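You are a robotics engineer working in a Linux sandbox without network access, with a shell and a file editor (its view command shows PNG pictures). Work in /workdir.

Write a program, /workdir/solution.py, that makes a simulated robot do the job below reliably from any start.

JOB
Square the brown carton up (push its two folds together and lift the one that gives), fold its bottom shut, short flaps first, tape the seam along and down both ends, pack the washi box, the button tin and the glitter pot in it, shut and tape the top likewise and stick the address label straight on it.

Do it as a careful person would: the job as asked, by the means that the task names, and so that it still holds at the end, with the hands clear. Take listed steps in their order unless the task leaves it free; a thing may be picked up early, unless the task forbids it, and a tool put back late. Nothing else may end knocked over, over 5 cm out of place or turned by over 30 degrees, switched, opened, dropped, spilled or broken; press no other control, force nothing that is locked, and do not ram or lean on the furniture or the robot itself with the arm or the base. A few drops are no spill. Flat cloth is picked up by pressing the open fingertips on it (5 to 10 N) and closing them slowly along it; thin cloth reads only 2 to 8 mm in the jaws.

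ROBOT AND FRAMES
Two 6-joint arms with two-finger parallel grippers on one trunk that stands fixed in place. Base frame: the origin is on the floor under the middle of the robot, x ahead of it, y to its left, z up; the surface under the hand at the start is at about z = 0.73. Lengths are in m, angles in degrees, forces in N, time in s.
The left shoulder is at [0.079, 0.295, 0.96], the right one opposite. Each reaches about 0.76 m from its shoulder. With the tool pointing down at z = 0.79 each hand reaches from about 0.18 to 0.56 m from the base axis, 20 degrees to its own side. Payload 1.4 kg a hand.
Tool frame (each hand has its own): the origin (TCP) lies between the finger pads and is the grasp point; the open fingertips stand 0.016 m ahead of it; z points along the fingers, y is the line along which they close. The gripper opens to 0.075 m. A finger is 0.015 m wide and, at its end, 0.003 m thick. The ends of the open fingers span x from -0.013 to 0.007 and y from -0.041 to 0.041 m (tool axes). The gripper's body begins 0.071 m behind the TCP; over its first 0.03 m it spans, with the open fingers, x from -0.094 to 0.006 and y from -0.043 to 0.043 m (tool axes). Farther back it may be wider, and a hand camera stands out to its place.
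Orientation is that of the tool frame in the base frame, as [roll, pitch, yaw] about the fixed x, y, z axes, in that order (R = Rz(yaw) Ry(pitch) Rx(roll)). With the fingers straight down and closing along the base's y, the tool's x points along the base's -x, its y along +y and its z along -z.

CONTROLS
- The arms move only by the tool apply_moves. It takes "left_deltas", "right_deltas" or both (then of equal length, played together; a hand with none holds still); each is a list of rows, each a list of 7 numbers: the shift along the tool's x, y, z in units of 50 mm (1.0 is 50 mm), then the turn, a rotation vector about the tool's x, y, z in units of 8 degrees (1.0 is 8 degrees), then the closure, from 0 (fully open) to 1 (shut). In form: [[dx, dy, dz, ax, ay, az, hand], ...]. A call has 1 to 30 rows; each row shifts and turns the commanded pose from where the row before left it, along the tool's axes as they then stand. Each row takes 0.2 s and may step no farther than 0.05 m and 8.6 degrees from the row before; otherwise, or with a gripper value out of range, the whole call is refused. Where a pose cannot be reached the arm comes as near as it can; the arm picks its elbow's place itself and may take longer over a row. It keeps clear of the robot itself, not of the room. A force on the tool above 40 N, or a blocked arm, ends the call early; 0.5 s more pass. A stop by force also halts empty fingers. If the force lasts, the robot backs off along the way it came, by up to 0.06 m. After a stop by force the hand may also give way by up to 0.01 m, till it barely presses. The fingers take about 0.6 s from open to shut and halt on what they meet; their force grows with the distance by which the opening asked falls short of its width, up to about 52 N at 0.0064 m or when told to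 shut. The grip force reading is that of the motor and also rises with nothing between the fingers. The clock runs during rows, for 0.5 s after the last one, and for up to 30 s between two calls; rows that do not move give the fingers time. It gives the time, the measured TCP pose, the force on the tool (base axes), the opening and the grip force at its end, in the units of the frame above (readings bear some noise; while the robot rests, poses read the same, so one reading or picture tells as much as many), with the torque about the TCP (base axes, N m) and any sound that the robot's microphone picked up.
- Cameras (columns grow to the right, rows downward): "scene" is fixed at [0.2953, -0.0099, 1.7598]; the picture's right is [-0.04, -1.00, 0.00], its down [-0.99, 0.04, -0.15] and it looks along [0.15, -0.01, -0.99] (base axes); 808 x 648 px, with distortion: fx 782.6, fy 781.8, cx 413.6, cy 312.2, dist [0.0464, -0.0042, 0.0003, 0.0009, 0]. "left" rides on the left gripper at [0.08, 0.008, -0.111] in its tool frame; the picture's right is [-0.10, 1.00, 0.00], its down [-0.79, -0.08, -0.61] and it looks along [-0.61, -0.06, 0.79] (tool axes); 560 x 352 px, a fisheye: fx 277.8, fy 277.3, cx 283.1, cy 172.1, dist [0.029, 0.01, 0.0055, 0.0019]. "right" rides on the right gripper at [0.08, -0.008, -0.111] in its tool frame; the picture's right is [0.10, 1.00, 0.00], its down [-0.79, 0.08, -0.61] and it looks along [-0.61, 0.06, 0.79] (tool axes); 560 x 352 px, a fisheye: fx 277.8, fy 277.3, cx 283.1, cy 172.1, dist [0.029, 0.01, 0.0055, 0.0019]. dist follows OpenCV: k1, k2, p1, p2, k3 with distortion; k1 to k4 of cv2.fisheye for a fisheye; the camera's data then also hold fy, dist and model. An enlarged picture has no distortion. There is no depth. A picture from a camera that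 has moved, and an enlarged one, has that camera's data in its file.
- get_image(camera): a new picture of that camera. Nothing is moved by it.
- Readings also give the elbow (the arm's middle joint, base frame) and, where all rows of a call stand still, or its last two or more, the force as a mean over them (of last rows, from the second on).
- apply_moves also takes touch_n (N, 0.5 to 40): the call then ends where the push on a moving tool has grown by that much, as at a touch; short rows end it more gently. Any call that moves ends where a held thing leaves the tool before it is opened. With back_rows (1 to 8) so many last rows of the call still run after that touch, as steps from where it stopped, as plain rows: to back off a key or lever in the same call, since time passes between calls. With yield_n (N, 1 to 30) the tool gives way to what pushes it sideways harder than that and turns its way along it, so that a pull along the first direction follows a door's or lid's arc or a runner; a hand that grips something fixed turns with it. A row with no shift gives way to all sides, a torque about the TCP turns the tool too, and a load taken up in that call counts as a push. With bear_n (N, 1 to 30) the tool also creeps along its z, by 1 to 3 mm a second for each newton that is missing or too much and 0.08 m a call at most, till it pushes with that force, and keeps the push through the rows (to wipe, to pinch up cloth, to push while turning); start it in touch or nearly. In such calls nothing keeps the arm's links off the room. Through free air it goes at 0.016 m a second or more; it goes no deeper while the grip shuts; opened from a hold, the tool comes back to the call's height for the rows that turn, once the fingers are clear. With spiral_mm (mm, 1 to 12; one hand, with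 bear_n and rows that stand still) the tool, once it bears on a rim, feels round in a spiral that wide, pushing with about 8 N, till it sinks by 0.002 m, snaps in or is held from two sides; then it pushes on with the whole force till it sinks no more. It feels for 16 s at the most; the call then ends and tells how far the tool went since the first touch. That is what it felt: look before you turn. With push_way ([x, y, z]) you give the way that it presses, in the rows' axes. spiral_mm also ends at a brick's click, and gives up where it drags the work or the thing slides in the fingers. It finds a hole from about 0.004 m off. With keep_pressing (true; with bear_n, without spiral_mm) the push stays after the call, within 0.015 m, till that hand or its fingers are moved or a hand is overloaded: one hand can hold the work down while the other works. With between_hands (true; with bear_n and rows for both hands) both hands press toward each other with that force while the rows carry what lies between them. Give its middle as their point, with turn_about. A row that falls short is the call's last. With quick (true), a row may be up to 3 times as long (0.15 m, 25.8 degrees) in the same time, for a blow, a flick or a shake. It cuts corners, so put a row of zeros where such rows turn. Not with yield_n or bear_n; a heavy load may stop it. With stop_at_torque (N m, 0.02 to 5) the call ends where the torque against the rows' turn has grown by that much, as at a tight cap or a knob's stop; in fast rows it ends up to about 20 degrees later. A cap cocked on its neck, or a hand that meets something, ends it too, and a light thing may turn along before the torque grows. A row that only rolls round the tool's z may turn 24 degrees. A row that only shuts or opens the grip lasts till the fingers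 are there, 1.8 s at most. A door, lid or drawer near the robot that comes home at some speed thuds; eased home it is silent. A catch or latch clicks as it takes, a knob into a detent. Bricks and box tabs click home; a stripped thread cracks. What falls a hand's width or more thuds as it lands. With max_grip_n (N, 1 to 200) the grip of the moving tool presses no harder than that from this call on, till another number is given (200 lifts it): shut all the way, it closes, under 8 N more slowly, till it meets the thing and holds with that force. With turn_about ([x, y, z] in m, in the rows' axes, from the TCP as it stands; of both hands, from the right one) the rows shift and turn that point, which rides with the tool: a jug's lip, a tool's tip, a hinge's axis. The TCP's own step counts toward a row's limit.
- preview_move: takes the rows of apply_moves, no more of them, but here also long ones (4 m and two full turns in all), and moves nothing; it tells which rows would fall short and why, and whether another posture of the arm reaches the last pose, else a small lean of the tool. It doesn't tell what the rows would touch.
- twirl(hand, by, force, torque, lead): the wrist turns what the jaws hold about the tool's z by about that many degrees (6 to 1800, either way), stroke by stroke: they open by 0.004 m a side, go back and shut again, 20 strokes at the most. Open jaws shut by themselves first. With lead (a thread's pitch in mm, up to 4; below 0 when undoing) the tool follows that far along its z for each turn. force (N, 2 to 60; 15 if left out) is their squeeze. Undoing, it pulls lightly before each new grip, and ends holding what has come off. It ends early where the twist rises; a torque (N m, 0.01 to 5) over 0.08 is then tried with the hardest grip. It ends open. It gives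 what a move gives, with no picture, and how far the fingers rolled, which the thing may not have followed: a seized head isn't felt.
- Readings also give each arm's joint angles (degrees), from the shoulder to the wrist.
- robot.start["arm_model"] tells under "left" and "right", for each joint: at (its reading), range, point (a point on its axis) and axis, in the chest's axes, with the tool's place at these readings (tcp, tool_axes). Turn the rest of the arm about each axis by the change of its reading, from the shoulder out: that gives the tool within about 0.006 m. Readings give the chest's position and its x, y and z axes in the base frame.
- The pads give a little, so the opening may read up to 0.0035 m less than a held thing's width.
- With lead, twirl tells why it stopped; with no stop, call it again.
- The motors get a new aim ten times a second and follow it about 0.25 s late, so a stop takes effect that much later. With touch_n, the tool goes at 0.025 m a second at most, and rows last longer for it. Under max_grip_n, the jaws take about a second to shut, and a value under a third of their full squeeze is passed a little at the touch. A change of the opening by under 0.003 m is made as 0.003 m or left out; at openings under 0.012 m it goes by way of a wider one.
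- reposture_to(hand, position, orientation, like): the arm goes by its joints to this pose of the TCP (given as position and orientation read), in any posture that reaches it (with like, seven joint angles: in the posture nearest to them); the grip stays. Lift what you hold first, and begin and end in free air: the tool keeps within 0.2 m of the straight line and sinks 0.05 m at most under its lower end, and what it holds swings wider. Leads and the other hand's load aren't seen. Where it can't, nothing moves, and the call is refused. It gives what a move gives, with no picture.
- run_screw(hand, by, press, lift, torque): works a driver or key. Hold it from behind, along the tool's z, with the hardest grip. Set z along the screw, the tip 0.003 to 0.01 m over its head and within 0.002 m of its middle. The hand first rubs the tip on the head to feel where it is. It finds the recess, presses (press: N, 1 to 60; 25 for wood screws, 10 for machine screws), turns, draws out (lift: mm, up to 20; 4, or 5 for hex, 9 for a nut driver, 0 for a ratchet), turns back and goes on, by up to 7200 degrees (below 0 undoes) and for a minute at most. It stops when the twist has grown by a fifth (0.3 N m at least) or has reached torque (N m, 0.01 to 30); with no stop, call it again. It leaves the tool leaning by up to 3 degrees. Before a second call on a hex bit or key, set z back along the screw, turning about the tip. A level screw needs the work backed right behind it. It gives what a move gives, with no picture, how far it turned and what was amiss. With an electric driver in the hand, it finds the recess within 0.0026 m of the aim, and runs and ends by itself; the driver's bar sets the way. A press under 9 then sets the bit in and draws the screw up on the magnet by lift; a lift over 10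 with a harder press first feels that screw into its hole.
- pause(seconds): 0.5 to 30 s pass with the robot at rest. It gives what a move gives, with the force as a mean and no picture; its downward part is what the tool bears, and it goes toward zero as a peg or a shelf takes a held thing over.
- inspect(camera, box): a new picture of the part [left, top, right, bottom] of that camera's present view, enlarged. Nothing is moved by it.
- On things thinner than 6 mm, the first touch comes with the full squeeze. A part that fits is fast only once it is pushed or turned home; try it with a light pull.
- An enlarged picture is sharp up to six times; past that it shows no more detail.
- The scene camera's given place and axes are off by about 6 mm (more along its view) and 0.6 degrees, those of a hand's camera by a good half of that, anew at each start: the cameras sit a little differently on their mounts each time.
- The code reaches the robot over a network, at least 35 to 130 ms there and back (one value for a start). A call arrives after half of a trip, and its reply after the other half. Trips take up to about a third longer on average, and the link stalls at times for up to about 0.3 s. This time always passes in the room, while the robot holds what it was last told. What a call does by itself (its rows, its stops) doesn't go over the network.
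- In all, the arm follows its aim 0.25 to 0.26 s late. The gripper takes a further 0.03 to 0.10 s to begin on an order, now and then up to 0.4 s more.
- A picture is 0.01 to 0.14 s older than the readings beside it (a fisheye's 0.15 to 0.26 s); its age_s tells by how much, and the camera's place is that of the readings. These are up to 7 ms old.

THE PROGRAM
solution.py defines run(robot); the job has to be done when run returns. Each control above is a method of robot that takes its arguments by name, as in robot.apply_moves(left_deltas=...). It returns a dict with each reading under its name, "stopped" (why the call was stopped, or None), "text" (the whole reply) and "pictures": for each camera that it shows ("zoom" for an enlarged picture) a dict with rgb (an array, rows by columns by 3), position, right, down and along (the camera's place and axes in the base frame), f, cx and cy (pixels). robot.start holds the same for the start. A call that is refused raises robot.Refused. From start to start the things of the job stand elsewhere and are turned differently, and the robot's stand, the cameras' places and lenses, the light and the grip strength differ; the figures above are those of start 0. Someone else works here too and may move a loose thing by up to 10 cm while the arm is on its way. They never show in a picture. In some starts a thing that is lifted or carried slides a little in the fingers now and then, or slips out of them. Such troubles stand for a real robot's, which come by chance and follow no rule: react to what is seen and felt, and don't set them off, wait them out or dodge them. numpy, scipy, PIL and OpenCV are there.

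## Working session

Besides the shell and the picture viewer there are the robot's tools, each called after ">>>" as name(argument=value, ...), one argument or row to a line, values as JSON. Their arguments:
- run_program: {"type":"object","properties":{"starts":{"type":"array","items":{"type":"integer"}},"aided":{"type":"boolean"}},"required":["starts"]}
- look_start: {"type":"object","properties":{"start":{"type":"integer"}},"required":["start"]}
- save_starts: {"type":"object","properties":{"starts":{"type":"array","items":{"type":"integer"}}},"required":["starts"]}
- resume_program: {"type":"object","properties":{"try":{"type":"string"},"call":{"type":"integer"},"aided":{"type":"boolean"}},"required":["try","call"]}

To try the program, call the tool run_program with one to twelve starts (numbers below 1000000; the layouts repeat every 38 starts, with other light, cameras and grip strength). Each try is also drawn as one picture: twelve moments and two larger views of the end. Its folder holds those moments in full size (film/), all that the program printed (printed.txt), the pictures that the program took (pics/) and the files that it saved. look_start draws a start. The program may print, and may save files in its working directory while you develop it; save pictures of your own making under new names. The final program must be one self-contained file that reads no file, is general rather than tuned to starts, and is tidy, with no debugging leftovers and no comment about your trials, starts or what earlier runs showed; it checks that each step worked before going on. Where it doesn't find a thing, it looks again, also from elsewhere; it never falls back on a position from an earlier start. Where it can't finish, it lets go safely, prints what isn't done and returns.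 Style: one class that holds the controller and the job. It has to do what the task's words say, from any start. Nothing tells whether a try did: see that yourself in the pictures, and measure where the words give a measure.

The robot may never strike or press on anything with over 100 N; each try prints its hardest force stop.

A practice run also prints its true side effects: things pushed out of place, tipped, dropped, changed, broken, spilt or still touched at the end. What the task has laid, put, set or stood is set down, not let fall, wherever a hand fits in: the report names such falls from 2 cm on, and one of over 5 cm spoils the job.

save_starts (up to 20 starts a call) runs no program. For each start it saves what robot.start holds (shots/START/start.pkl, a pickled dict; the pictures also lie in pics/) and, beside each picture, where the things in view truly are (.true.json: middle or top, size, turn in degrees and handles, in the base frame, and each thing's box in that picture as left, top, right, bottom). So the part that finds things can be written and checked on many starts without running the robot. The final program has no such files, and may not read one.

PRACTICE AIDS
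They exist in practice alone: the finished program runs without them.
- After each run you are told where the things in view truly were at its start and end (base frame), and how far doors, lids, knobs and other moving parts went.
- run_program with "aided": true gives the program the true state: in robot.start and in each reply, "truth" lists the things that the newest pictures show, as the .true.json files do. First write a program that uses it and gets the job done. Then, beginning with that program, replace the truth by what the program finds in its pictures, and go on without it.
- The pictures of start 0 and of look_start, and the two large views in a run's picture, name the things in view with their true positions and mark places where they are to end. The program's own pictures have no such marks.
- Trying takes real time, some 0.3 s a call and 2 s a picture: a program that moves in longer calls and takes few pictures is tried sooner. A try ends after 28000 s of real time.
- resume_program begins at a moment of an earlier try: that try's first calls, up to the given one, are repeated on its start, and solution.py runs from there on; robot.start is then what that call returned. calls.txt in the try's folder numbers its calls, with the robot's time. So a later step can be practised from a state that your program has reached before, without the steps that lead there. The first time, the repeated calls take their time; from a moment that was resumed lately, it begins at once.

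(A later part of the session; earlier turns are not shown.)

```bash
cd /workdir && ls && wc -l src/*.py && cat dev/mk2.sh && cat tmp/full.py && tail -30 solution.py
```

```text
__pycache__
data
dev
pics
runs
shots
solution.py
src
src_ctx9
start0
tmp
  193 src/10_geo.py
   63 src/15_vis.py
  252 src/16_fit.py
  120 src/20_ctl.py
  117 src/30_see.py
  244 src/40_carton.py
  170 src/50_tape.py
  173 src/60_pack.py
  119 src/70_label.py
  125 src/80_job.py
 1576 total
#!/bin/bash
cd /workdir; cat src/[1-8]*.py dev/wrap.py - > solution.py; python3 dev/dry2.py
def run(robot):
    b=Dev(robot);b.work()
            s.park()
        except (RuntimeError,InterruptedError) as e: print('STOP',str(e)[:100]);s.recover()
    def onward(s,first):
        A='prepare open_carton close_bottom turn_carton_over pack_goods close_top stick_label put_gun_back'.split();return A[A.index(first):]
mm=lambda v:np.round(np.array(v)*1000).astype(int)
Q=0;COVER=[];ME=[]
def _wrap():
    g=globals();f0,f1,f2,f3=fit_solids,fit_thing,fit_label,tape_cover
    def solids(*a): r=f0(*a);g['Q']=round(float(r[1]),2);return r
    def thing(c,n,near,reach,*a):
        s=ME[0]
        if s.fake(): return s.things[n]
        b=f1(c,n,near,reach,*a);t=s.seen().get(n);s.log('      thing',n[:6],c.get('model','scene')[:5],b and mm(b.top)[:2],Q,*(('err',b and mm(b.top-t['centre']-GOODS[n][2]/2*Z),b and n[0]=='w' and round(wrap(b.yaw-t['yaw'],180)) or '',t.get('tilt') or '') if t else ()));return b
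    def label(c,m,y):
        s=ME[0]
        if s.fake(): return m,y
        r=f2(c,m,y);t=s.seen().get('address label');s.log('      LABEL',r and (mm(r[0]-m)[:2],round(r[1]-y,1)),Q,*(('true',mm(t['centre']-m),round(wrap(t['yaw']-y,180),1),t.get('tilt')) if t else ()));return r
    def held(c,m,y,l,f=fit_held_carton):
        s=ME[0]
        if s.fake(): return m,y
        r=f(c,m,y,l);e=''
        try: t=s.true_rim(l);e=f'err {mm(r[0]-t[0])[:2]} {wrap(r[1]-t[1],180):.1f}'
        except Exception: pass
        s.log('      held',mm(r[0]-m)[:2],round(r[1]-y,1),e);return r
    g['fit_held_carton']=held
    def cover(c,p): r=f3(c,p);COVER.append(round(float(r),2));return r
    g.update(fit_solids=solids,fit_thing=thing,fit_label=label,tape_cover=cover)
_wrap()
def run(robot):
    b=Dev(robot);b.work()
```

>>> run_program(
  starts=[12,31,18,1,7,26],
  aided=true,
)

```text
start 12: the program ran to its end; ended at 360 s after 194 calls; force stops 0; side effects: none; picture: runs/087_start12/film.png
truly, at the start (base frame, m): washi box middle [0.477, 0.251, 0.75], turned -173.0 degrees; brown carton inside top [0.391, -0.195, 0.813], turned -90.0 degrees; button tin middle [0.536, 0.175, 0.752], turned -160.0 degrees; glitter pot middle [0.447, 0.16, 0.761], turned -170.0 degrees; address label middle [0.511, 0.052, 0.811], turned -170.0 degrees; brown carton left bottom flap middle [0.349, -0.165, 0.738], turned to 0.0 degrees (shut 90.0, open 0.0); brown carton front bottom flap middle [0.345, -0.195, 0.732], turned to 0.0 degrees (shut 90.0, open 0.0); brown carton left wall middle [0.434, -0.165, 0.738], turned to 2.0 degrees (shut 90.0, open 0.0); label feeder middle [0.515, 0.027, 0.773], turned -170.0 degrees; brown carton back bottom flap middle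 [0.345, -0.355, 0.741], turned to 0.0 degrees (shut 90.0, open 0.0); brown carton left top flap middle [0.519, -0.165, 0.738], turned to 0.0 degrees (shut 90.0, open 0.0); card mat middle [0.499, 0.123, 0.733], turned -170.0 degrees; brown carton front top flap middle [0.522, -0.195, 0.732], turned to 0.0 degrees (shut 90.0, open 0.0); brown carton back wall middle [0.434, -0.355, 0.741], turned to 178.0 degrees (shut 90.0, open 0.0); brown carton right bottom flap middle [0.349, -0.385, 0.735], turned to -0.0 degrees (shut 90.0, open 0.0); brown carton right wall middle [0.434, -0.385, 0.735], turned to 2.0 degrees (shut 90.0, open 0.0)
truly, at the end (base frame, m): brown carton middle [0.356, -0.236, 0.859], turned -75.0 degrees; washi box middle [0.478, 0.255, 0.75], turned -173.0 degrees; brown carton inside top [0.435, -0.215, 0.901], turned -75.0 degrees; button tin middle [0.537, 0.179, 0.752], turned -160.0 degrees; glitter pot middle [0.448, 0.163, 0.761], turned -170.0 degrees; address label middle [0.514, 0.06, 0.811], turned -171.0 degrees; card mat middle [0.5, 0.127, 0.733], turned -170.0 degrees; label feeder middle [0.518, 0.034, 0.773], turned -171.0 degrees; brown carton left wall middle [0.405, -0.107, 0.859], turned to 89.8 degrees (shut 90.0, open 0.0)
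truly, parts that move: brown carton left bottom flap turns from 90 (shut) to 0 (open) degrees: 0 at the start, 0 to 116.5 on the way, 87.4 at the end; brown carton front bottom flap turns from 90 (shut) to 0 (open) degrees: 0 at the start, -1.4 to 90.3 on the way, 52.6 at the end; brown carton left wall turns from 90 (shut) to 0 (open) degrees: 2 at the start, 2 to 135 on the way, 89.8 at the end; brown carton back bottom flap turns from 90 (shut) to 0 (open) degrees: 0 at the start, -18.3 to 90.3 on the way, 52.7 at the end; brown carton left top flap turns from 90 (shut) to 0 (open) degrees: 0 at the start, 0 to 0 on the way, -0 at the end; brown carton front top flap turns from 90 (shut) to 0 (open) degrees: 0 at the start, -2.7 to 6.9 on the way, -0.9 at the end; brown carton back wall turns from 90 (shut) to 0 (open) degrees: 178 at the start, 45 to 178 on the way, 90.2 at the end; brown carton right bottom flap turns from 90 (shut) to 0 (open) degrees: -0 at the start, -1.9 to 116.4 on the way, 87.4 at the end
Stopped because the tape gun was not found. Not done: close bottom, turn carton over, pack goods, close top, stick label, put gun back

start 31: the program ran to its end; ended at 1350 s after 694 calls; force stops 0; side effects: none; picture: runs/087_start31/film.png
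truly, at the start (base frame, m): washi box middle [0.49, 0.267, 0.75], turned -178.0 degrees; brown carton inside top [0.484, -0.187, 0.813], turned -94.0 degrees; button tin middle [0.543, 0.186, 0.752], turned -165.0 degrees; glitter pot middle [0.453, 0.178, 0.761], turned -175.0 degrees; address label middle [0.508, 0.065, 0.811], turned -175.0 degrees; brown carton left bottom flap middle [0.444, -0.154, 0.738], turned to 0.0 degrees (shut 90.0, open 0.0); brown carton front bottom flap middle [0.438, -0.183, 0.732], turned to 0.0 degrees (shut 90.0, open 0.0); brown carton left wall middle [0.529, -0.16, 0.738], turned to 2.0 degrees (shut 90.0, open 0.0); label feeder middle [0.51, 0.039, 0.773], turned -175.0 degrees; card mat middle [0.502, 0.137, 0.733], turned -175.0 degrees; brown carton back bottom flap middle [0.426, -0.343, 0.741], turned to 0.0 degrees (shut 90.0, open 0.0); brown carton back wall middle [0.514, -0.35, 0.741], turned to 178.0 degrees (shut 90.0, open 0.0); brown carton left top flap middle [0.613, -0.167, 0.738], turned to 0.0 degrees (shut 90.0, open 0.0); brown carton front top flap middle [0.615, -0.197, 0.732], turned to 0.0 degrees (shut 90.0, open 0.0); brown carton back top flap middle [0.603, -0.356, 0.741], turned to 0.0 degrees (shut 90.0, open 0.0)
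truly, at the end (base frame, m): brown carton middle [0.549, -0.183, 0.78], turned -74.0 degrees; glitter pot middle [0.445, -0.205, 0.759], turned 29.0 degrees; address label middle [0.524, -0.203, 0.83], turned -163.0 degrees; card mat middle [0.508, 0.144, 0.733], turned -175.0 degrees; label feeder middle [0.522, 0.049, 0.773], turned -174.0 degrees
truly, parts that move: brown carton left bottom flap turns from 90 (shut) to 0 (open) degrees: 0 at the start, 0 to 131.2 on the way, 89.7 at the end; brown carton front bottom flap turns from 90 (shut) to 0 (open) degrees: 0 at the start, -1.5 to 90.3 on the way, 90 at the end; brown carton left wall turns from 90 (shut) to 0 (open) degrees: 2 at the start, 2 to 132.2 on the way, 90.1 at the end; brown carton back bottom flap turns from 90 (shut) to 0 (open) degrees: 0 at the start, -17 to 90.3 on the way, 90 at the end; brown carton back wall turns from 90 (shut) to 0 (open) degrees: 178 at the start, 47.8 to 178 on the way, 89.9 at the end; brown carton left top flap turns from 90 (shut) to 0 (open) degrees: 0 at the start, 0 to 112.9 on the way, 90 at the end; brown carton front top flap turns from 90 (shut) to 0 (open) degrees: 0 at the start, -7.1 to 90.3 on the way, 90.3 at the end; brown carton back top flap turns from 90 (shut) to 0 (open) degrees: 0 at the start, -6.9 to 90.3 on the way, 90.2 at the end

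start 18: the program ran to its end; ended at 862 s after 435 calls; force stops 0; side effects: none; picture: runs/087_start18/film.png
truly, at the start (base frame, m): brown carton middle [0.516, -0.13, 0.732], turned -99.0 degrees; washi box middle [0.482, 0.313, 0.75], turned -162.0 degrees; brown carton inside top [0.475, -0.123, 0.813], turned -99.0 degrees; button tin middle [0.554, 0.25, 0.752], turned -149.0 degrees; glitter pot middle [0.47, 0.218, 0.761], turned -159.0 degrees; address label middle [0.553, 0.124, 0.811], turned -159.0 degrees; card mat middle [0.528, 0.192, 0.733], turned -159.0 degrees; label feeder middle [0.562, 0.1, 0.773], turned -159.0 degrees; brown carton left bottom flap middle [0.437, -0.086, 0.738], turned to 0.0 degrees (shut 90.0, open 0.0); brown carton front bottom flap middle [0.429, -0.115, 0.732], turned to 0.0 degrees (shut 90.0, open 0.0); brown carton back bottom flap middle [0.403, -0.273, 0.741], turned to 0.0 degrees (shut 90.0, open 0.0); brown carton left wall middle [0.521, -0.1, 0.738], turned to 2.0 degrees (shut 90.0, open 0.0); brown carton back wall middle [0.491, -0.288, 0.741], turned to 178.0 degrees (shut 90.0, open 0.0); brown carton left top flap middle [0.605, -0.114, 0.738], turned to 0.0 degrees (shut 90.0, open 0.0); brown carton front top flap middle [0.604, -0.144, 0.732], turned to 0.0 degrees (shut 90.0, open 0.0)
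truly, at the end (base frame, m): brown carton middle [0.396, -0.455, 0.78], turned 81.0 degrees; washi box middle [0.452, -0.5, 0.751], turned 87.0 degrees; brown carton inside top [0.476, -0.467, 0.738], turned 81.0 degrees; button tin middle [0.473, -0.423, 0.753], turned -108.0 degrees; glitter pot middle [0.495, -0.657, 0.804], turned -176.0 degrees; address label middle [0.554, 0.126, 0.811], turned -159.0 degrees; brown carton right wall middle [0.494, -0.356, 0.78], turned to 89.4 degrees (shut 90.0, open 0.0); red tape gun middle [0.431, -0.653, 0.759], turned 17.0 degrees; brown carton right bottom flap middle [0.488, -0.396, 0.736], turned to 89.9 degrees (shut 90.0, open 0.0); brown carton left wall middle [0.459, -0.577, 0.78], turned to 89.4 degrees (shut 90.0, open 0.0); brown carton left top flap middle [0.459, -0.578, 0.865], turned to -1.3 degrees (shut 90.0, open 0.0); brown carton right top flap middle [0.494, -0.356, 0.865], turned to -0.3 degrees (shut 90.0, open 0.0); brown carton left bottom flap middle [0.465, -0.537, 0.736], turned to 89.9 degrees (shut 90.0, open 0.0); brown carton front bottom flap middle [0.436, -0.461, 0.732], turned to 90.2 degrees (shut 90.0, open 0.0); brown carton back bottom flap middle [0.517, -0.472, 0.732], turned to 90.2 degrees (shut 90.0, open 0.0); brown carton back wall middle [0.558, -0.479, 0.78], turned to 90.6 degrees (shut 90.0, open 0.0)
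truly, parts that move: brown carton left bottom flap turns from 90 (shut) to 0 (open) degrees: 0 at the start, 0 to 135.7 on the way, 89.9 at the end; brown carton front bottom flap turns from 90 (shut) to 0 (open) degrees: 0 at the start, -1.5 to 90.3 on the way, 90.2 at the end; brown carton back bottom flap turns from 90 (shut) to 0 (open) degrees: 0 at the start, -9.6 to 90.3 on the way, 90.2 at the end; brown carton left wall turns from 90 (shut) to 0 (open) degrees: 2 at the start, 2 to 135 on the way, 89.4 at the end; brown carton back wall turns from 90 (shut) to 0 (open) degrees: 178 at the start, 45 to 178 on the way, 90.6 at the end; brown carton left top flap turns from 90 (shut) to 0 (open) degrees: 0 at the start, -1.5 to 1.3 on the way, -1.3 at the end; brown carton front top flap turns from 90 (shut) to 0 (open) degrees: 0 at the start, -15.4 to 3.1 on the way, -1.7 at the end; brown carton back top flap turns from 90 (shut) to 0 (open) degrees: 0 at the start, -4.9 to 9.5 on the way, -1.3 at the end
Stopped because stopped in row 6 (left hand): the arm was blocked (hand on something outside); the commanded pose is now the measured one. Not done: close top, stick label, put gun back

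start 1: the program ran to its end; ended at 956 s after 485 calls; force stops 0; side effects: none; picture: runs/087_start1/film.png
truly, at the start (base frame, m): brown carton middle [0.34, -0.098, 0.732], turned -87.0 degrees; washi box middle [0.506, 0.154, 0.75], turned 65.0 degrees; brown carton inside top [0.298, -0.1, 0.813], turned -87.0 degrees; button tin middle [0.411, 0.144, 0.752], turned 78.0 degrees; glitter pot middle [0.445, 0.228, 0.761], turned 68.0 degrees; address label middle [0.319, 0.23, 0.811], turned 68.0 degrees; label feeder middle [0.295, 0.24, 0.773], turned 68.0 degrees; card mat middle [0.386, 0.203, 0.733], turned 68.0 degrees; brown carton left wall middle [0.338, -0.067, 0.738], turned to 2.0 degrees (shut 90.0, open 0.0); brown carton left bottom flap middle [0.253, -0.073, 0.738], turned to 0.0 degrees (shut 90.0, open 0.0); brown carton front bottom flap middle [0.251, -0.103, 0.732], turned to 0.0 degrees (shut 90.0, open 0.0); brown carton left top flap middle [0.423, -0.062, 0.738], turned to 0.0 degrees (shut 90.0, open 0.0); brown carton back wall middle [0.349, -0.257, 0.741], turned to 178.0 degrees (shut 90.0, open 0.0); brown carton front top flap middle [0.429, -0.092, 0.732], turned to 0.0 degrees (shut 90.0, open 0.0); brown carton back bottom flap middle [0.261, -0.262, 0.741], turned to 0.0 degrees (shut 90.0, open 0.0); brown carton right wall middle [0.351, -0.287, 0.735], turned to 2.0 degrees (shut 90.0, open 0.0)
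truly, at the end (base frame, m): brown carton middle [0.367, -0.169, 0.78], turned 101.0 degrees; washi box middle [0.429, -0.186, 0.751], turned -81.0 degrees; button tin middle [0.413, -0.099, 0.753], turned 56.0 degrees; glitter pot middle [0.483, -0.149, 0.759], turned 136.0 degrees; address label middle [0.323, 0.241, 0.811], turned 70.0 degrees; label feeder middle [0.298, 0.25, 0.773], turned 70.0 degrees; card mat middle [0.389, 0.214, 0.733], turned 69.0 degrees
truly, parts that move: brown carton left wall turns from 90 (shut) to 0 (open) degrees: 2 at the start, 2 to 134.7 on the way, 90 at the end; brown carton left bottom flap turns from 90 (shut) to 0 (open) degrees: 0 at the start, 0 to 125.4 on the way, 89.8 at the end; brown carton front bottom flap turns from 90 (shut) to 0 (open) degrees: 0 at the start, -1.5 to 90.3 on the way, 90.1 at the end; brown carton left top flap turns from 90 (shut) to 0 (open) degrees: 0 at the start, 0 to 111.5 on the way, 66.3 at the end; brown carton back wall turns from 90 (shut) to 0 (open) degrees: 178 at the start, 45.3 to 178 on the way, 90 at the end; brown carton front top flap turns from 90 (shut) to 0 (open) degrees: 0 at the start, -2.6 to 5.4 on the way, 0.3 at the end; brown carton back bottom flap turns from 90 (shut) to 0 (open) degrees: 0 at the start, -20.2 to 90.3 on the way, 90.1 at the end; brown carton right wall turns from 90 (shut) to 0 (open) degrees: 2 at the start, 2 to 134.7 on the way, 90 at the end
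Stopped because folding the short flaps did not work. Not done: close top, stick label, put gun back

start 7: the program ran to its end; ended at 602 s after 307 calls; force stops 0; side effects: none; picture: runs/087_start7/film.png
truly, at the start (base frame, m): brown carton middle [0.5, -0.198, 0.732], turned -92.0 degrees; washi box middle [0.453, -0.01, 0.75], turned -28.0 degrees; brown carton inside top [0.458, -0.197, 0.813], turned -92.0 degrees; button tin middle [0.449, 0.086, 0.752], turned -15.0 degrees; glitter pot middle [0.53, 0.047, 0.761], turned -25.0 degrees; address label middle [0.54, 0.172, 0.811], turned -25.0 degrees; brown carton left bottom flap middle [0.416, -0.166, 0.738], turned to 0.0 degrees (shut 90.0, open 0.0); brown carton front bottom flap middle [0.412, -0.196, 0.732], turned to 0.0 degrees (shut 90.0, open 0.0); brown carton back bottom flap middle [0.407, -0.356, 0.741], turned to 0.0 degrees (shut 90.0, open 0.0); brown carton left wall middle [0.501, -0.168, 0.738], turned to 2.0 degrees (shut 90.0, open 0.0); brown carton back wall middle [0.496, -0.358, 0.741], turned to 178.0 degrees (shut 90.0, open 0.0); brown carton left top flap middle [0.586, -0.171, 0.738], turned to 0.0 degrees (shut 90.0, open 0.0); brown carton front top flap middle [0.589, -0.201, 0.732], turned to 0.0 degrees (shut 90.0, open 0.0); brown carton back top flap middle [0.585, -0.361, 0.741], turned to 0.0 degrees (shut 90.0, open 0.0); card mat middle [0.509, 0.107, 0.733], turned -25.0 degrees; label feeder middle [0.551, 0.195, 0.773], turned -25.0 degrees
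truly, at the end (base frame, m): brown carton middle [0.449, -0.343, 0.895], turned 92.0 degrees; washi box middle [0.457, 0.001, 0.75], turned -25.0 degrees; brown carton inside top [0.407, -0.345, 0.814], turned 92.0 degrees; button tin middle [0.449, 0.086, 0.752], turned -15.0 degrees; glitter pot middle [0.53, 0.047, 0.761], turned -25.0 degrees; address label middle [0.54, 0.172, 0.811], turned -25.0 degrees; label feeder middle [0.551, 0.196, 0.773], turned -25.0 degrees; card mat middle [0.509, 0.107, 0.733], turned -25.0 degrees
truly, parts that move: brown carton left bottom flap turns from 90 (shut) to 0 (open) degrees: 0 at the start, 0 to 121.2 on the way, 89.9 at the end; brown carton front bottom flap turns from 90 (shut) to 0 (open) degrees: 0 at the start, -1.5 to 90.3 on the way, 90.1 at the end; brown carton back bottom flap turns from 90 (shut) to 0 (open) degrees: 0 at the start, -17 to 90.3 on the way, 90.1 at the end; brown carton left wall turns from 90 (shut) to 0 (open) degrees: 2 at the start, 2 to 124.9 on the way, 88.9 at the end; brown carton back wall turns from 90 (shut) to 0 (open) degrees: 178 at the start, 55.1 to 178 on the way, 91.1 at the end; brown carton left top flap turns from 90 (shut) to 0 (open) degrees: 0 at the start, 0 to 1.8 on the way, 1.3 at the end; brown carton front top flap turns from 90 (shut) to 0 (open) degrees: 0 at the start, -0.9 to 4.5 on the way, 1.2 at the end; brown carton back top flap turns from 90 (shut) to 0 (open) degrees: 0 at the start, -3.6 to 7.8 on the way, -0.6 at the end
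Stopped because turning the carton over did not work. Not done: turn carton over, pack goods, close top, stick label, put gun back

start 26: the program ran to its end; ended at 1310 s after 658 calls; force stops 0; side effects: none; picture: runs/087_start26/film.png
truly, at the start (base frame, m): brown carton middle [0.465, -0.049, 0.732], turned -92.0 degrees; washi box middle [0.589, 0.405, 0.75], turned 169.0 degrees; brown carton inside top [0.422, -0.048, 0.813], turned -92.0 degrees; button tin middle [0.621, 0.315, 0.752], turned -178.0 degrees; glitter pot middle [0.532, 0.327, 0.761], turned 172.0 degrees; address label middle [0.561, 0.205, 0.811], turned 172.0 degrees; brown carton left bottom flap middle [0.381, -0.017, 0.738], turned to 0.0 degrees (shut 90.0, open 0.0); brown carton front bottom flap middle [0.376, -0.047, 0.732], turned to 0.0 degrees (shut 90.0, open 0.0); brown carton back bottom flap middle [0.371, -0.206, 0.741], turned to 0.0 degrees (shut 90.0, open 0.0); brown carton left wall middle [0.466, -0.019, 0.738], turned to 2.0 degrees (shut 90.0, open 0.0); brown carton back wall middle [0.459, -0.209, 0.741], turned to 178.0 degrees (shut 90.0, open 0.0); brown carton left top flap middle [0.55, -0.022, 0.738], turned to 0.0 degrees (shut 90.0, open 0.0); brown carton front top flap middle [0.553, -0.052, 0.732], turned to 0.0 degrees (shut 90.0, open 0.0); brown carton back top flap middle [0.548, -0.212, 0.741], turned to 0.0 degrees (shut 90.0, open 0.0); label feeder middle [0.557, 0.179, 0.773], turned 172.0 degrees
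truly, at the end (base frame, m): brown carton middle [0.537, -0.135, 0.78], turned -74.0 degrees; glitter pot middle [0.417, -0.152, 0.761], turned -20.0 degrees; address label middle [0.429, -0.162, 0.83], turned -164.0 degrees; label feeder middle [0.557, 0.179, 0.773], turned 172.0 degrees; card mat middle [0.571, 0.276, 0.733], turned 172.0 degrees
truly, parts that move: brown carton left bottom flap turns from 90 (shut) to 0 (open) degrees: 0 at the start, 0 to 125.8 on the way, 89.7 at the end; brown carton front bottom flap turns from 90 (shut) to 0 (open) degrees: 0 at the start, -1.5 to 90.3 on the way, 90 at the end; brown carton back bottom flap turns from 90 (shut) to 0 (open) degrees: 0 at the start, -19.2 to 90.3 on the way, 90 at the end; brown carton left wall turns from 90 (shut) to 0 (open) degrees: 2 at the start, 2 to 135 on the way, 90.1 at the end; brown carton back wall turns from 90 (shut) to 0 (open) degrees: 178 at the start, 45 to 178 on the way, 89.9 at the end; brown carton left top flap turns from 90 (shut) to 0 (open) degrees: 0 at the start, -1.4 to 111.1 on the way, 90 at the end; brown carton front top flap turns from 90 (shut) to 0 (open) degrees: 0 at the start, -4.3 to 90.3 on the way, 90.2 at the end; brown carton back top flap turns from 90 (shut) to 0 (open) degrees: 0 at the start, -4.9 to 90.3 on the way, 90.3 at the end
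```

```bash
cd /workdir && cat src/10_geo.py src/15_vis.py src/20_ctl.py
```

```text
"""Squares up, closes, packs, tapes and labels a carton with two arms."""
from collections import namedtuple
from itertools import product

import cv2
import numpy as np
from scipy import ndimage, optimize
from scipy.spatial.transform import Rotation

X, Y, Z = np.eye(3)
DOWN = np.diag([-1.0, 1.0, -1.0])
HANDS = ('left', 'right')
SIDE = {'left': 1, 'right': -1}
OPEN, SHUT = 0.0, 1.0
JOINT_RANGE = np.array([[-148, 173], [-88, 118], [2, 175], [-88, 88], [2, 178], [-118, 118]])
STIFFNESS = np.array([300, 300, 300, 25, 14, 12])
FINGERTIP = 0.016

TABLE = 0.73
HALF_LENGTH, HALF_WIDTH, WALL, FLAP, CARD = 0.1134, 0.0833, 0.096, 0.08, 0.0035
HEADING = 15
ROLLER, ROLLER_RADIUS = np.array([0.231, -0.034, 0.0]), 0.012
GUN_GRIP, GUN_MIDDLE, GUN_WEIGHT = np.array([0.035, 0.0, -0.007]), np.array([0.11, 0.012, 0.0]), 4.9
MAT, FLOOR = TABLE + 0.006, TABLE + 0.008
GOODS = {'washi box': (0.1, 0.046, 0.028), 'button tin': (0.052, 0.052, 0.032), 'glitter pot': (0.042, 0.042, 0.05)}
SLOTS = {'washi box': (-0.032, -0.032, 0), 'button tin': (-0.028, 0.064, -20), 'glitter pot': (0.03, -0.006, 0)}
HANDLE_HEIGHT, HANDLE_WIDTH = TABLE + 0.029, 0.022
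LABEL_HEIGHT, LABEL_OFFSET = TABLE + 0.081, 0.036
LABEL = 0.076, 0.114, 0
GUN_ROLL = np.array([0.126, 0.027, 0.0])
GUN_PLATE = np.array([(x, y, -0.027) for x, y in ((0.048, -0.015), (0.048, 0.04), (0.155, 0.044), (0.241, -0.027), (0.232, -0.037))])
FINGERS = np.array([(x, side * y, z) for side in (1, -1) for x, y, z in (
    (0.007, 0.003, 0.016), (-0.006, 0.003, 0.016), (0.01, 0.009, -0.015), (0.012, 0.016, -0.05), (-0.066, 0.008, -0.05))])
LYING, UPENDED, UPRIGHT = TABLE, TABLE + 0.177, TABLE + 0.097


def unit(vector):
    return np.asarray(vector, float) / np.linalg.norm(vector)


def sin(degrees):
    return np.sin(np.radians(degrees))


def cos(degrees):
    return np.cos(np.radians(degrees))


def wrap(degrees, period=360):
    return (degrees + period / 2) % period - period / 2


def turn(axis, degrees):
    x, y, z = unit(axis)
    cross = np.array([[0, -z, y], [z, 0, -x], [-y, x, 0]])
    return np.eye(3) + sin(degrees) * cross + (1 - cos(degrees)) * cross @ cross


def turn_vector(axes):
    return Rotation.from_matrix(axes).as_rotvec(degrees=True)


def axes_from(z, x):
    z = unit(z)
    x = unit(x - z * (x @ z))
    return np.column_stack([x, np.cross(z, x), z])


def tip(point, axes):
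    """The tool pose that puts the fingertips at a point."""
    return np.asarray(point, float) - FINGERTIP * axes[:, 2], axes


def leaning(hand, sideways, forward, yaw=0):
    """Tool axes with the fingers down, tilted toward the other hand and away from the robot."""
    return turn(Z, yaw) @ turn(X, -SIDE[hand] * sideways) @ turn(Y, -forward) @ DOWN


def slanting(hand, slope, forward, yaw):
    """Tool axes with the fingers sloping down toward the other hand, closing level, the camera on top."""
    return turn(Z, yaw) @ turn(Y, -forward) @ turn(X, -SIDE[hand] * (90 - slope)) @ turn(Z, -90 * -SIDE[hand]) @ DOWN


def joints(hand, position, axes):
    """Joint angles for a tool pose, and the arm's stretch (over 1: out of reach)."""
    mirror = -SIDE[hand]
    wrist = position - axes @ [0.044, 0, 0.1664] - [0.06, -0.3 * mirror, 0.96]
    heading = np.degrees(np.arctan2(wrist[1], wrist[0]))
    local = turn(Z, -heading) @ axes
    pitch, yaw = np.arctan2(-local[2, 2], local[0, 2]), np.arcsin(np.clip(local[1, 2], -1, 1))
    out = np.hypot(*wrist[:2]) - 0.02 - 0.074 * np.cos(pitch)
    up = wrist[2] + 0.074 * np.sin(pitch)
    upper, fore, span = 0.264, 0.25224, np.hypot(out, up)
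    shoulder = np.arctan2(out, up) - np.arccos(np.clip((upper**2 + span**2 - fore**2) / (2 * upper * span), -1, 1))
    elbow = np.pi + 0.24018 - np.arccos(np.clip((upper**2 + fore**2 - span**2) / (2 * upper * fore), -1, 1))
    back = np.array([np.sin(pitch), 0, np.cos(pitch)]) @ local
    roll = np.arctan2(back[1], -back[0])
    rest = np.degrees([shoulder, elbow, pitch - shoulder - elbow + np.pi / 2, np.pi / 2 - mirror * yaw, mirror * roll])
    return np.r_[mirror * heading, rest], span / (upper + fore)


def tool_pose(hand, angles):
    """The tool pose for joint angles."""
    mirror = -SIDE[hand]
    heading, shoulder, elbow, bend, yaw, roll = angles
    forearm = shoulder + elbow - 13.761
    arm = turn(Z, mirror * heading)
    link = arm @ turn(Y, shoulder + elbow + bend - 90)
    axes = link @ turn(Z, mirror * (90 - yaw)) @ axes_from(X, -Z) @ turn(Z, mirror * roll)
    wrist = arm @ (0.02 * X + 0.264 * turn(Y, shoulder) @ Z + 0.25224 * turn(Y, forearm) @ Z) + 0.074 * link @ X
    return wrist + [0.06, -0.3 * mirror, 0.96] + axes @ [0.044, 0, 0.1664], axes


def margin(hand, position, axes):
    """How far a pose lies inside the arm's reach, in about degrees."""
    angles, stretch = joints(hand, position, axes)
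    return min((angles - JOINT_RANGE[:, 0]).min(), (JOINT_RANGE[:, 1] - angles).min(), (1 - stretch) * 500)


NUDGES = [turn(axis, by) for axis in (X, Y, Z, X + Y, X - Y, X + Z, X - Z, Y + Z, Y - Z) for by in (2, -2)]


def eased(hand, position, axes, pivot):
    """The pose, tilted about a point of the tool as far as is needed to reach it, or else one near it."""
    point = position + axes @ pivot
    for _ in range(30):
        if margin(hand, point - axes @ pivot, axes) >= 2:
            break
        axes = max((nudge @ axes for nudge in NUDGES), key=lambda a: margin(hand, point - a @ pivot, a))
    position = point - axes @ pivot
    if margin(hand, position, axes) > 0:
        return position, axes
    return tool_pose(hand, np.clip(joints(hand, position, axes)[0], JOINT_RANGE[:, 0] + [2, 2, 22, 2, 2, 2], JOINT_RANGE[:, 1] - 2))


def pushing(hand, position, axes, forces):
    """The aim at which the soft arm, at this pose, exerts the forces, each given with its point on the tool."""
    angles = joints(hand, position, axes)[0]
    poses = [tool_pose(hand, angles + step) for step in np.vstack([np.zeros(6), np.eye(6)])]
    torque = np.zeros(6)
    for point, force in forces:
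        places = np.array([p + a @ point for p, a in poses])
        torque += np.degrees(places[1:] - places[0]) @ force
    if not torque.any():
        return position, axes
    return tool_pose(hand, np.clip(angles + np.degrees(torque / STIFFNESS), *(JOINT_RANGE + [1, -1]).T))


# An upright box: the middle of its top, its turn, and its length, width and height.
Block = namedtuple('Block', 'top yaw size')

# The open hand as balls in the tool's axes: x, y, z and radius. The first eight are the fingers.
HAND_BALLS = np.array([(x, side * y, z, radius) for x, y, z, radius in (
    (-0.003, 0.038, 0.012, 0.007), (0, 0.038, -0.02, 0.008), (-0.025, 0.038, -0.012, 0.008), (-0.05, 0.038, -0.036, 0.008),
    (-0.08, 0.036, -0.064, 0.01), (-0.08, 0.03, -0.088, 0.016), (-0.008, 0.03, -0.088, 0.016), (-0.044, 0.01, -0.125, 0.04),
    (-0.044, 0.01, -0.17, 0.04), (0.04, 0, -0.122, 0.01), (0.088, 0.005, -0.12, 0.02)) for side in (1, -1)])


def distance(points, block):
    local = (points - block.top) @ turn(Z, block.yaw)
    local[..., :2] = abs(local[..., :2]) - np.array(block.size[:2]) / 2
    return np.linalg.norm(np.maximum(local, 0), axis=-1)


def balls(position, axes, closure=OPEN):
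    centres = HAND_BALLS[:, :3].copy()
    centres[:8, 1] *= 1 - 0.9 * closure
    return position + centres @ axes.T


def swept(hand, start, end, count):
    """Poses on the way between two sets of joint angles, raised at the shoulder where the hand would dip."""
    way = np.linspace(start, end, count + 1)
    lowest = np.array([balls(*tool_pose(hand, angles))[:, 2].min() for angles in way])
    way[:, 1] -= 150 * np.maximum(np.linspace(lowest[0], lowest[-1], count + 1) - lowest, 0)
    return [tool_pose(hand, angles) for angles in way[1:]]


def gap(pose, other):
    """The least gap between two hands."""
    apart = np.linalg.norm(balls(*pose)[:, None] - balls(*other), axis=-1)
    return (apart - HAND_BALLS[:, 3] - HAND_BALLS[:, 3:]).min()


def clearance(position, axes, blocks, closure=OPEN):
    """The least gap between the hand and the blocks or the mat."""
    points, radii = balls(position, axes, closure), HAND_BALLS[:, 3]
    return min((points[:, 2] - MAT - radii)[6:].min(), *((distance(points, block) - radii).min() for block in blocks))


PARKED = {hand: tip([0.06, 0.3 * SIDE[hand], 1.04] + radius * turn(Z, heading) @ X, leaning(hand, 0, 35, heading))
          for hand, heading, radius in (('left', -3, 0.22), ('right', -100, 0.3))}
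CARRYING_HOLD, TAPING_HOLD = turn(Y, -25) @ DOWN, turn(Y, -20) @ turn(Z, 180) @ DOWN


def project(camera, points):
    way = np.asarray(points, float) - camera['position']
    x, y, z = (way @ camera[axis] for axis in ('right', 'down', 'along'))
    k, z = camera.get('dist'), np.maximum(z, 0.01)
    if camera.get('model') == 'fisheye':
        radius = np.hypot(x, y) + 1e-9
        angle = np.arctan2(radius, z)
        scale = angle * np.polyval([*k[::-1], 1], angle**2) / radius
    else:
        square = (x * x + y * y) / z**2
        scale = (1 if k is None else 1 + k[0] * square + k[1] * square**2) / z
    return np.stack([camera['cx'] + camera['f'] * scale * x, camera['cy'] + camera.get('fy', camera['f']) * scale * y], axis=-1)


def sample(camera, image, points):
    """The values of an image where a grid of points shows in it, NaN outside of it."""
    pixels = project(camera, points).astype(np.float32)
    return cv2.remap(image, pixels[..., 0], pixels[..., 1], cv2.INTER_LINEAR, borderValue=(np.nan,) * 3)


def grid(xs, ys, z):
    return np.stack(np.broadcast_arrays(xs[:, None], ys[None], z), axis=-1)


def tints(rgb):
    """For each pixel, the logarithms of red over green, of green over blue, and of green."""
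    red, green, blue = cv2.split(np.log(cv2.GaussianBlur(rgb.astype(np.float32), (0, 0), 0.8) + 4))
    return cv2.merge([red - green, green - blue, green])


def table_tint(camera):
    seen = sample(camera, tints(camera['rgb']), grid(np.arange(0.37, 0.72, 0.005), np.arange(-0.7, 0.42, 0.005), TABLE))
    seen = seen[seen[..., 2] > np.nanpercentile(seen[..., 2], 90) - 0.6]
    tint = np.median(seen, axis=0)
    for _ in range(8):
        tint = np.median(seen[np.linalg.norm(seen[:, :2] - tint[:2], axis=1) < 0.08], axis=0)
    return tint


def steps(profile, width):
    """For each place of a profile, the mean of the values after it less that of the ones before."""
    return ndimage.correlate1d(profile, np.repeat([-1, 1], width) / width, mode='nearest')


def find_room(camera):
    """The table's front edge, and the wall and the standing leaflet as blocks."""
    xs, ys = np.arange(0.1, 1.0, 0.004), np.arange(-0.5, 0.7, 0.004)
    seen = sample(camera, camera['tints'], grid(xs, ys, TABLE))
    warmth, light = seen[..., 0] + seen[..., 1], seen[..., 2]
    rise = np.nan_to_num(steps(light.T, 3).T.clip(-0.2, 0.2) * (ndimage.shift(warmth, (-3, 0), order=0) > -0.1))
    edge = xs[np.argmax(rise[:, ys < 0.4].sum(axis=1) * (xs > 0.16) * (xs < 0.42))]
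    wood = (abs(warmth) < 0.09) & (light > -0.5) & (xs > edge)[:, None]
    wall = max(0.41, ys[wood.sum(axis=0) > 10].max())
    white = (warmth < -0.15) & (light > -0.45) & (abs(xs - edge - 0.475) < 0.155)[:, None] & (ys < wall - 0.25)
    parts, _ = ndimage.label(ndimage.binary_opening(white, np.ones((3, 3))))
    rows, columns = np.nonzero(parts == np.argmax(np.bincount(parts.ravel())[1:]) + 1)
    hull = cv2.approxPolyDP(cv2.convexHull(np.float32([xs[rows], ys[columns]]).T.copy()), 0.008, True)[:, 0]
    left, right = max(zip(hull, np.roll(hull, -1, axis=0)), key=lambda ends: ends[0][1] - ends[1][1])
    yaw = np.degrees(np.arctan2(right[0] - left[0], left[1] - right[1]))
    leaflet = Block(np.r_[left, TABLE + 0.28] + turn(Z, yaw) @ [0.12, -0.21, 0], yaw, (0.22, 0.42, 0.28))
    return edge, Block(np.array([0.5, wall + 0.06, 1.5]), 0, (1.5, 0.2, 1)), leaflet


class Packer:
    """Drives both arms through the job. A move that is stopped raises InterruptedError,
    and a step that cannot be finished RuntimeError."""

    def __init__(self, robot):
        self.robot = robot
        self.now = robot.start
        self.aim = {hand: self.pose(hand) for hand in HANDS}
        self.closure = {hand: OPEN for hand in HANDS}
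        self.goal = dict(self.aim)
        self.sag = {hand: (np.zeros(3), np.eye(3)) for hand in HANDS}
        self.push = {hand: np.zeros(3) for hand in HANDS}
        self.pivot = {hand: FINGERTIP * Z for hand in HANDS}
        self.load = {hand: (np.zeros(3), np.zeros(3)) for hand in HANDS}
        self.hold = self.gun_home = None
        self.things, self.wood = {}, {}
        self.eye_error = np.zeros(3)
        self.track = self.steer = 0

    # Moving

    def pose(self, hand):
        axes = Rotation.from_euler('xyz', self.now[hand + '_orientation'], degrees=True).as_matrix()
        return np.array(self.now[hand + '_position'], float), axes

    def tip_of(self, hand):
        position, axes = self.pose(hand)
        return position + axes @ self.pivot[hand]

    def play(self, poses, **limits):
        count = max(map(len, poses.values()))
        for first in range(0, count, 30):
            deltas = {}
            for hand, way in poses.items():
                rows = deltas[hand + '_deltas'] = []
                for position, axes in way[first:first + 30]:
                    at, facing = self.aim[hand]
                    rows.append([*(facing.T @ (position - at) / 0.05).tolist(),
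                                 *(turn_vector(facing.T @ axes) / 8).tolist(), float(self.closure[hand])])
                    self.aim[hand] = position, axes
            self.now = self.robot.apply_moves(**deltas, **limits)
            if self.now['stopped'] or any(' hand out' in key for key in self.now):
                for hand in poses:
                    self.aim[hand] = self.goal[hand] = self.pose(hand)
                raise InterruptedError(self.now['stopped'] or 'a pose was out of reach')

    def move(self, step=0.03, degrees=7, **ways):
        """Takes each named hand straight through a pose or a list of poses, in step with the other.

        A pose may carry a third item, the force with which the hand pushes from there on."""
        ways = {hand: way if isinstance(way, list) else [way] for hand, way in ways.items()}
        poses = {hand: [self.aim[hand]] for hand in ways}
        for index in range(max(map(len, ways.values()))):
            legs = {}
            for hand, way in ways.items():
                position, axes, *push = way[min(index, len(way) - 1)]
                self.push[hand] = push[0] if push else self.push[hand]
                self.goal[hand] = position, axes = eased(hand, position, axes, self.pivot[hand])
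                droop, twist = self.sag[hand]
                position, axes = eased(hand, position + droop, twist @ axes, self.pivot[hand])
                position, axes = pushing(hand, position, axes, [(self.pivot[hand], self.push[hand]), self.load[hand]])
                at, facing = poses[hand][-1]
                legs[hand] = at, facing, position - at, turn_vector(facing.T @ axes)
            count = max(1, *(int(np.ceil(max(np.linalg.norm(shift) / step, np.linalg.norm(roll) / degrees) - 1e-6))
                             for _, _, shift, roll in legs.values()))
            for hand, (at, facing, shift, roll) in legs.items():
                poses[hand] += [(at + part * shift, facing @ Rotation.from_rotvec(part * roll, degrees=True).as_matrix())
                                for part in np.arange(1, count + 1) / count]
        self.play({hand: way[1:] for hand, way in poses.items()})

    def swing(self, **goals):
        """Takes each named hand to a pose by its joints, through free air."""
        ends = {}
        for hand, goal in goals.items():
            self.sag[hand], self.push[hand] = (np.zeros(3), np.eye(3)), np.zeros(3)
            self.goal[hand] = eased(hand, *goal[:2], self.pivot[hand])
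            end = pushing(hand, *self.goal[hand], [self.load[hand]])
            ends[hand] = np.clip(joints(hand, *self.aim[hand])[0], *JOINT_RANGE.T), joints(hand, *end)[0]
        for count in range(1, 200):
            poses = {hand: [self.aim[hand]] + swept(hand, *ends[hand], count) for hand in ends}
            if all(np.linalg.norm(p[0] - q[0]) < 0.045 and np.linalg.norm(turn_vector(p[1].T @ q[1])) < 8.3
                   for way in poses.values() for p, q in zip(way, way[1:])):
                break
        self.play({hand: way[1:] for hand, way in poses.items()})

    def shift(self, step=0.03, **shifts):
        self.move(step, **{hand: (self.goal[hand][0] + by, self.goal[hand][1]) for hand, by in shifts.items()})

    def lift(self, height, *hands):
        """Ends the hands' push and raises them."""
        self.push.update({hand: np.zeros(3) for hand in hands})
        self.shift(**{hand: height * Z for hand in hands})

    def lag(self, hand):
        """How far the working point is off its goal."""
        position, axes = self.goal[hand]
        return self.tip_of(hand) - position - axes @ self.pivot[hand]

    def trim(self, *hands):
        """Measures how far the soft arms hang off their goal in free air, and allows for it from here on."""
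        for hand in hands:
            (position, axes), (wanted, facing), (droop, twist) = self.pose(hand), self.goal[hand], self.sag[hand]
            self.sag[hand] = droop + 0.8 * (wanted - position), twist @ Rotation.from_rotvec(
                0.8 * turn_vector(facing @ axes.T), degrees=True).as_matrix()
        self.move(**{hand: self.goal[hand] for hand in hands})

    def grip(self, force=200, **closures):
        self.closure.update(closures)
        self.play({hand: [self.aim[hand]] for hand in closures}, max_grip_n=force)

    def wait(self, seconds):
        self.now = self.robot.pause(seconds=seconds)

    def park(self, *hands):
        """Takes the hands up and aside, out of the scene camera's view."""
        away = {hand: PARKED[hand] for hand in hands or HANDS if np.linalg.norm(self.goal[hand][0] - PARKED[hand][0]) > 0.001}
        if away:
            self.swing(**away)
```

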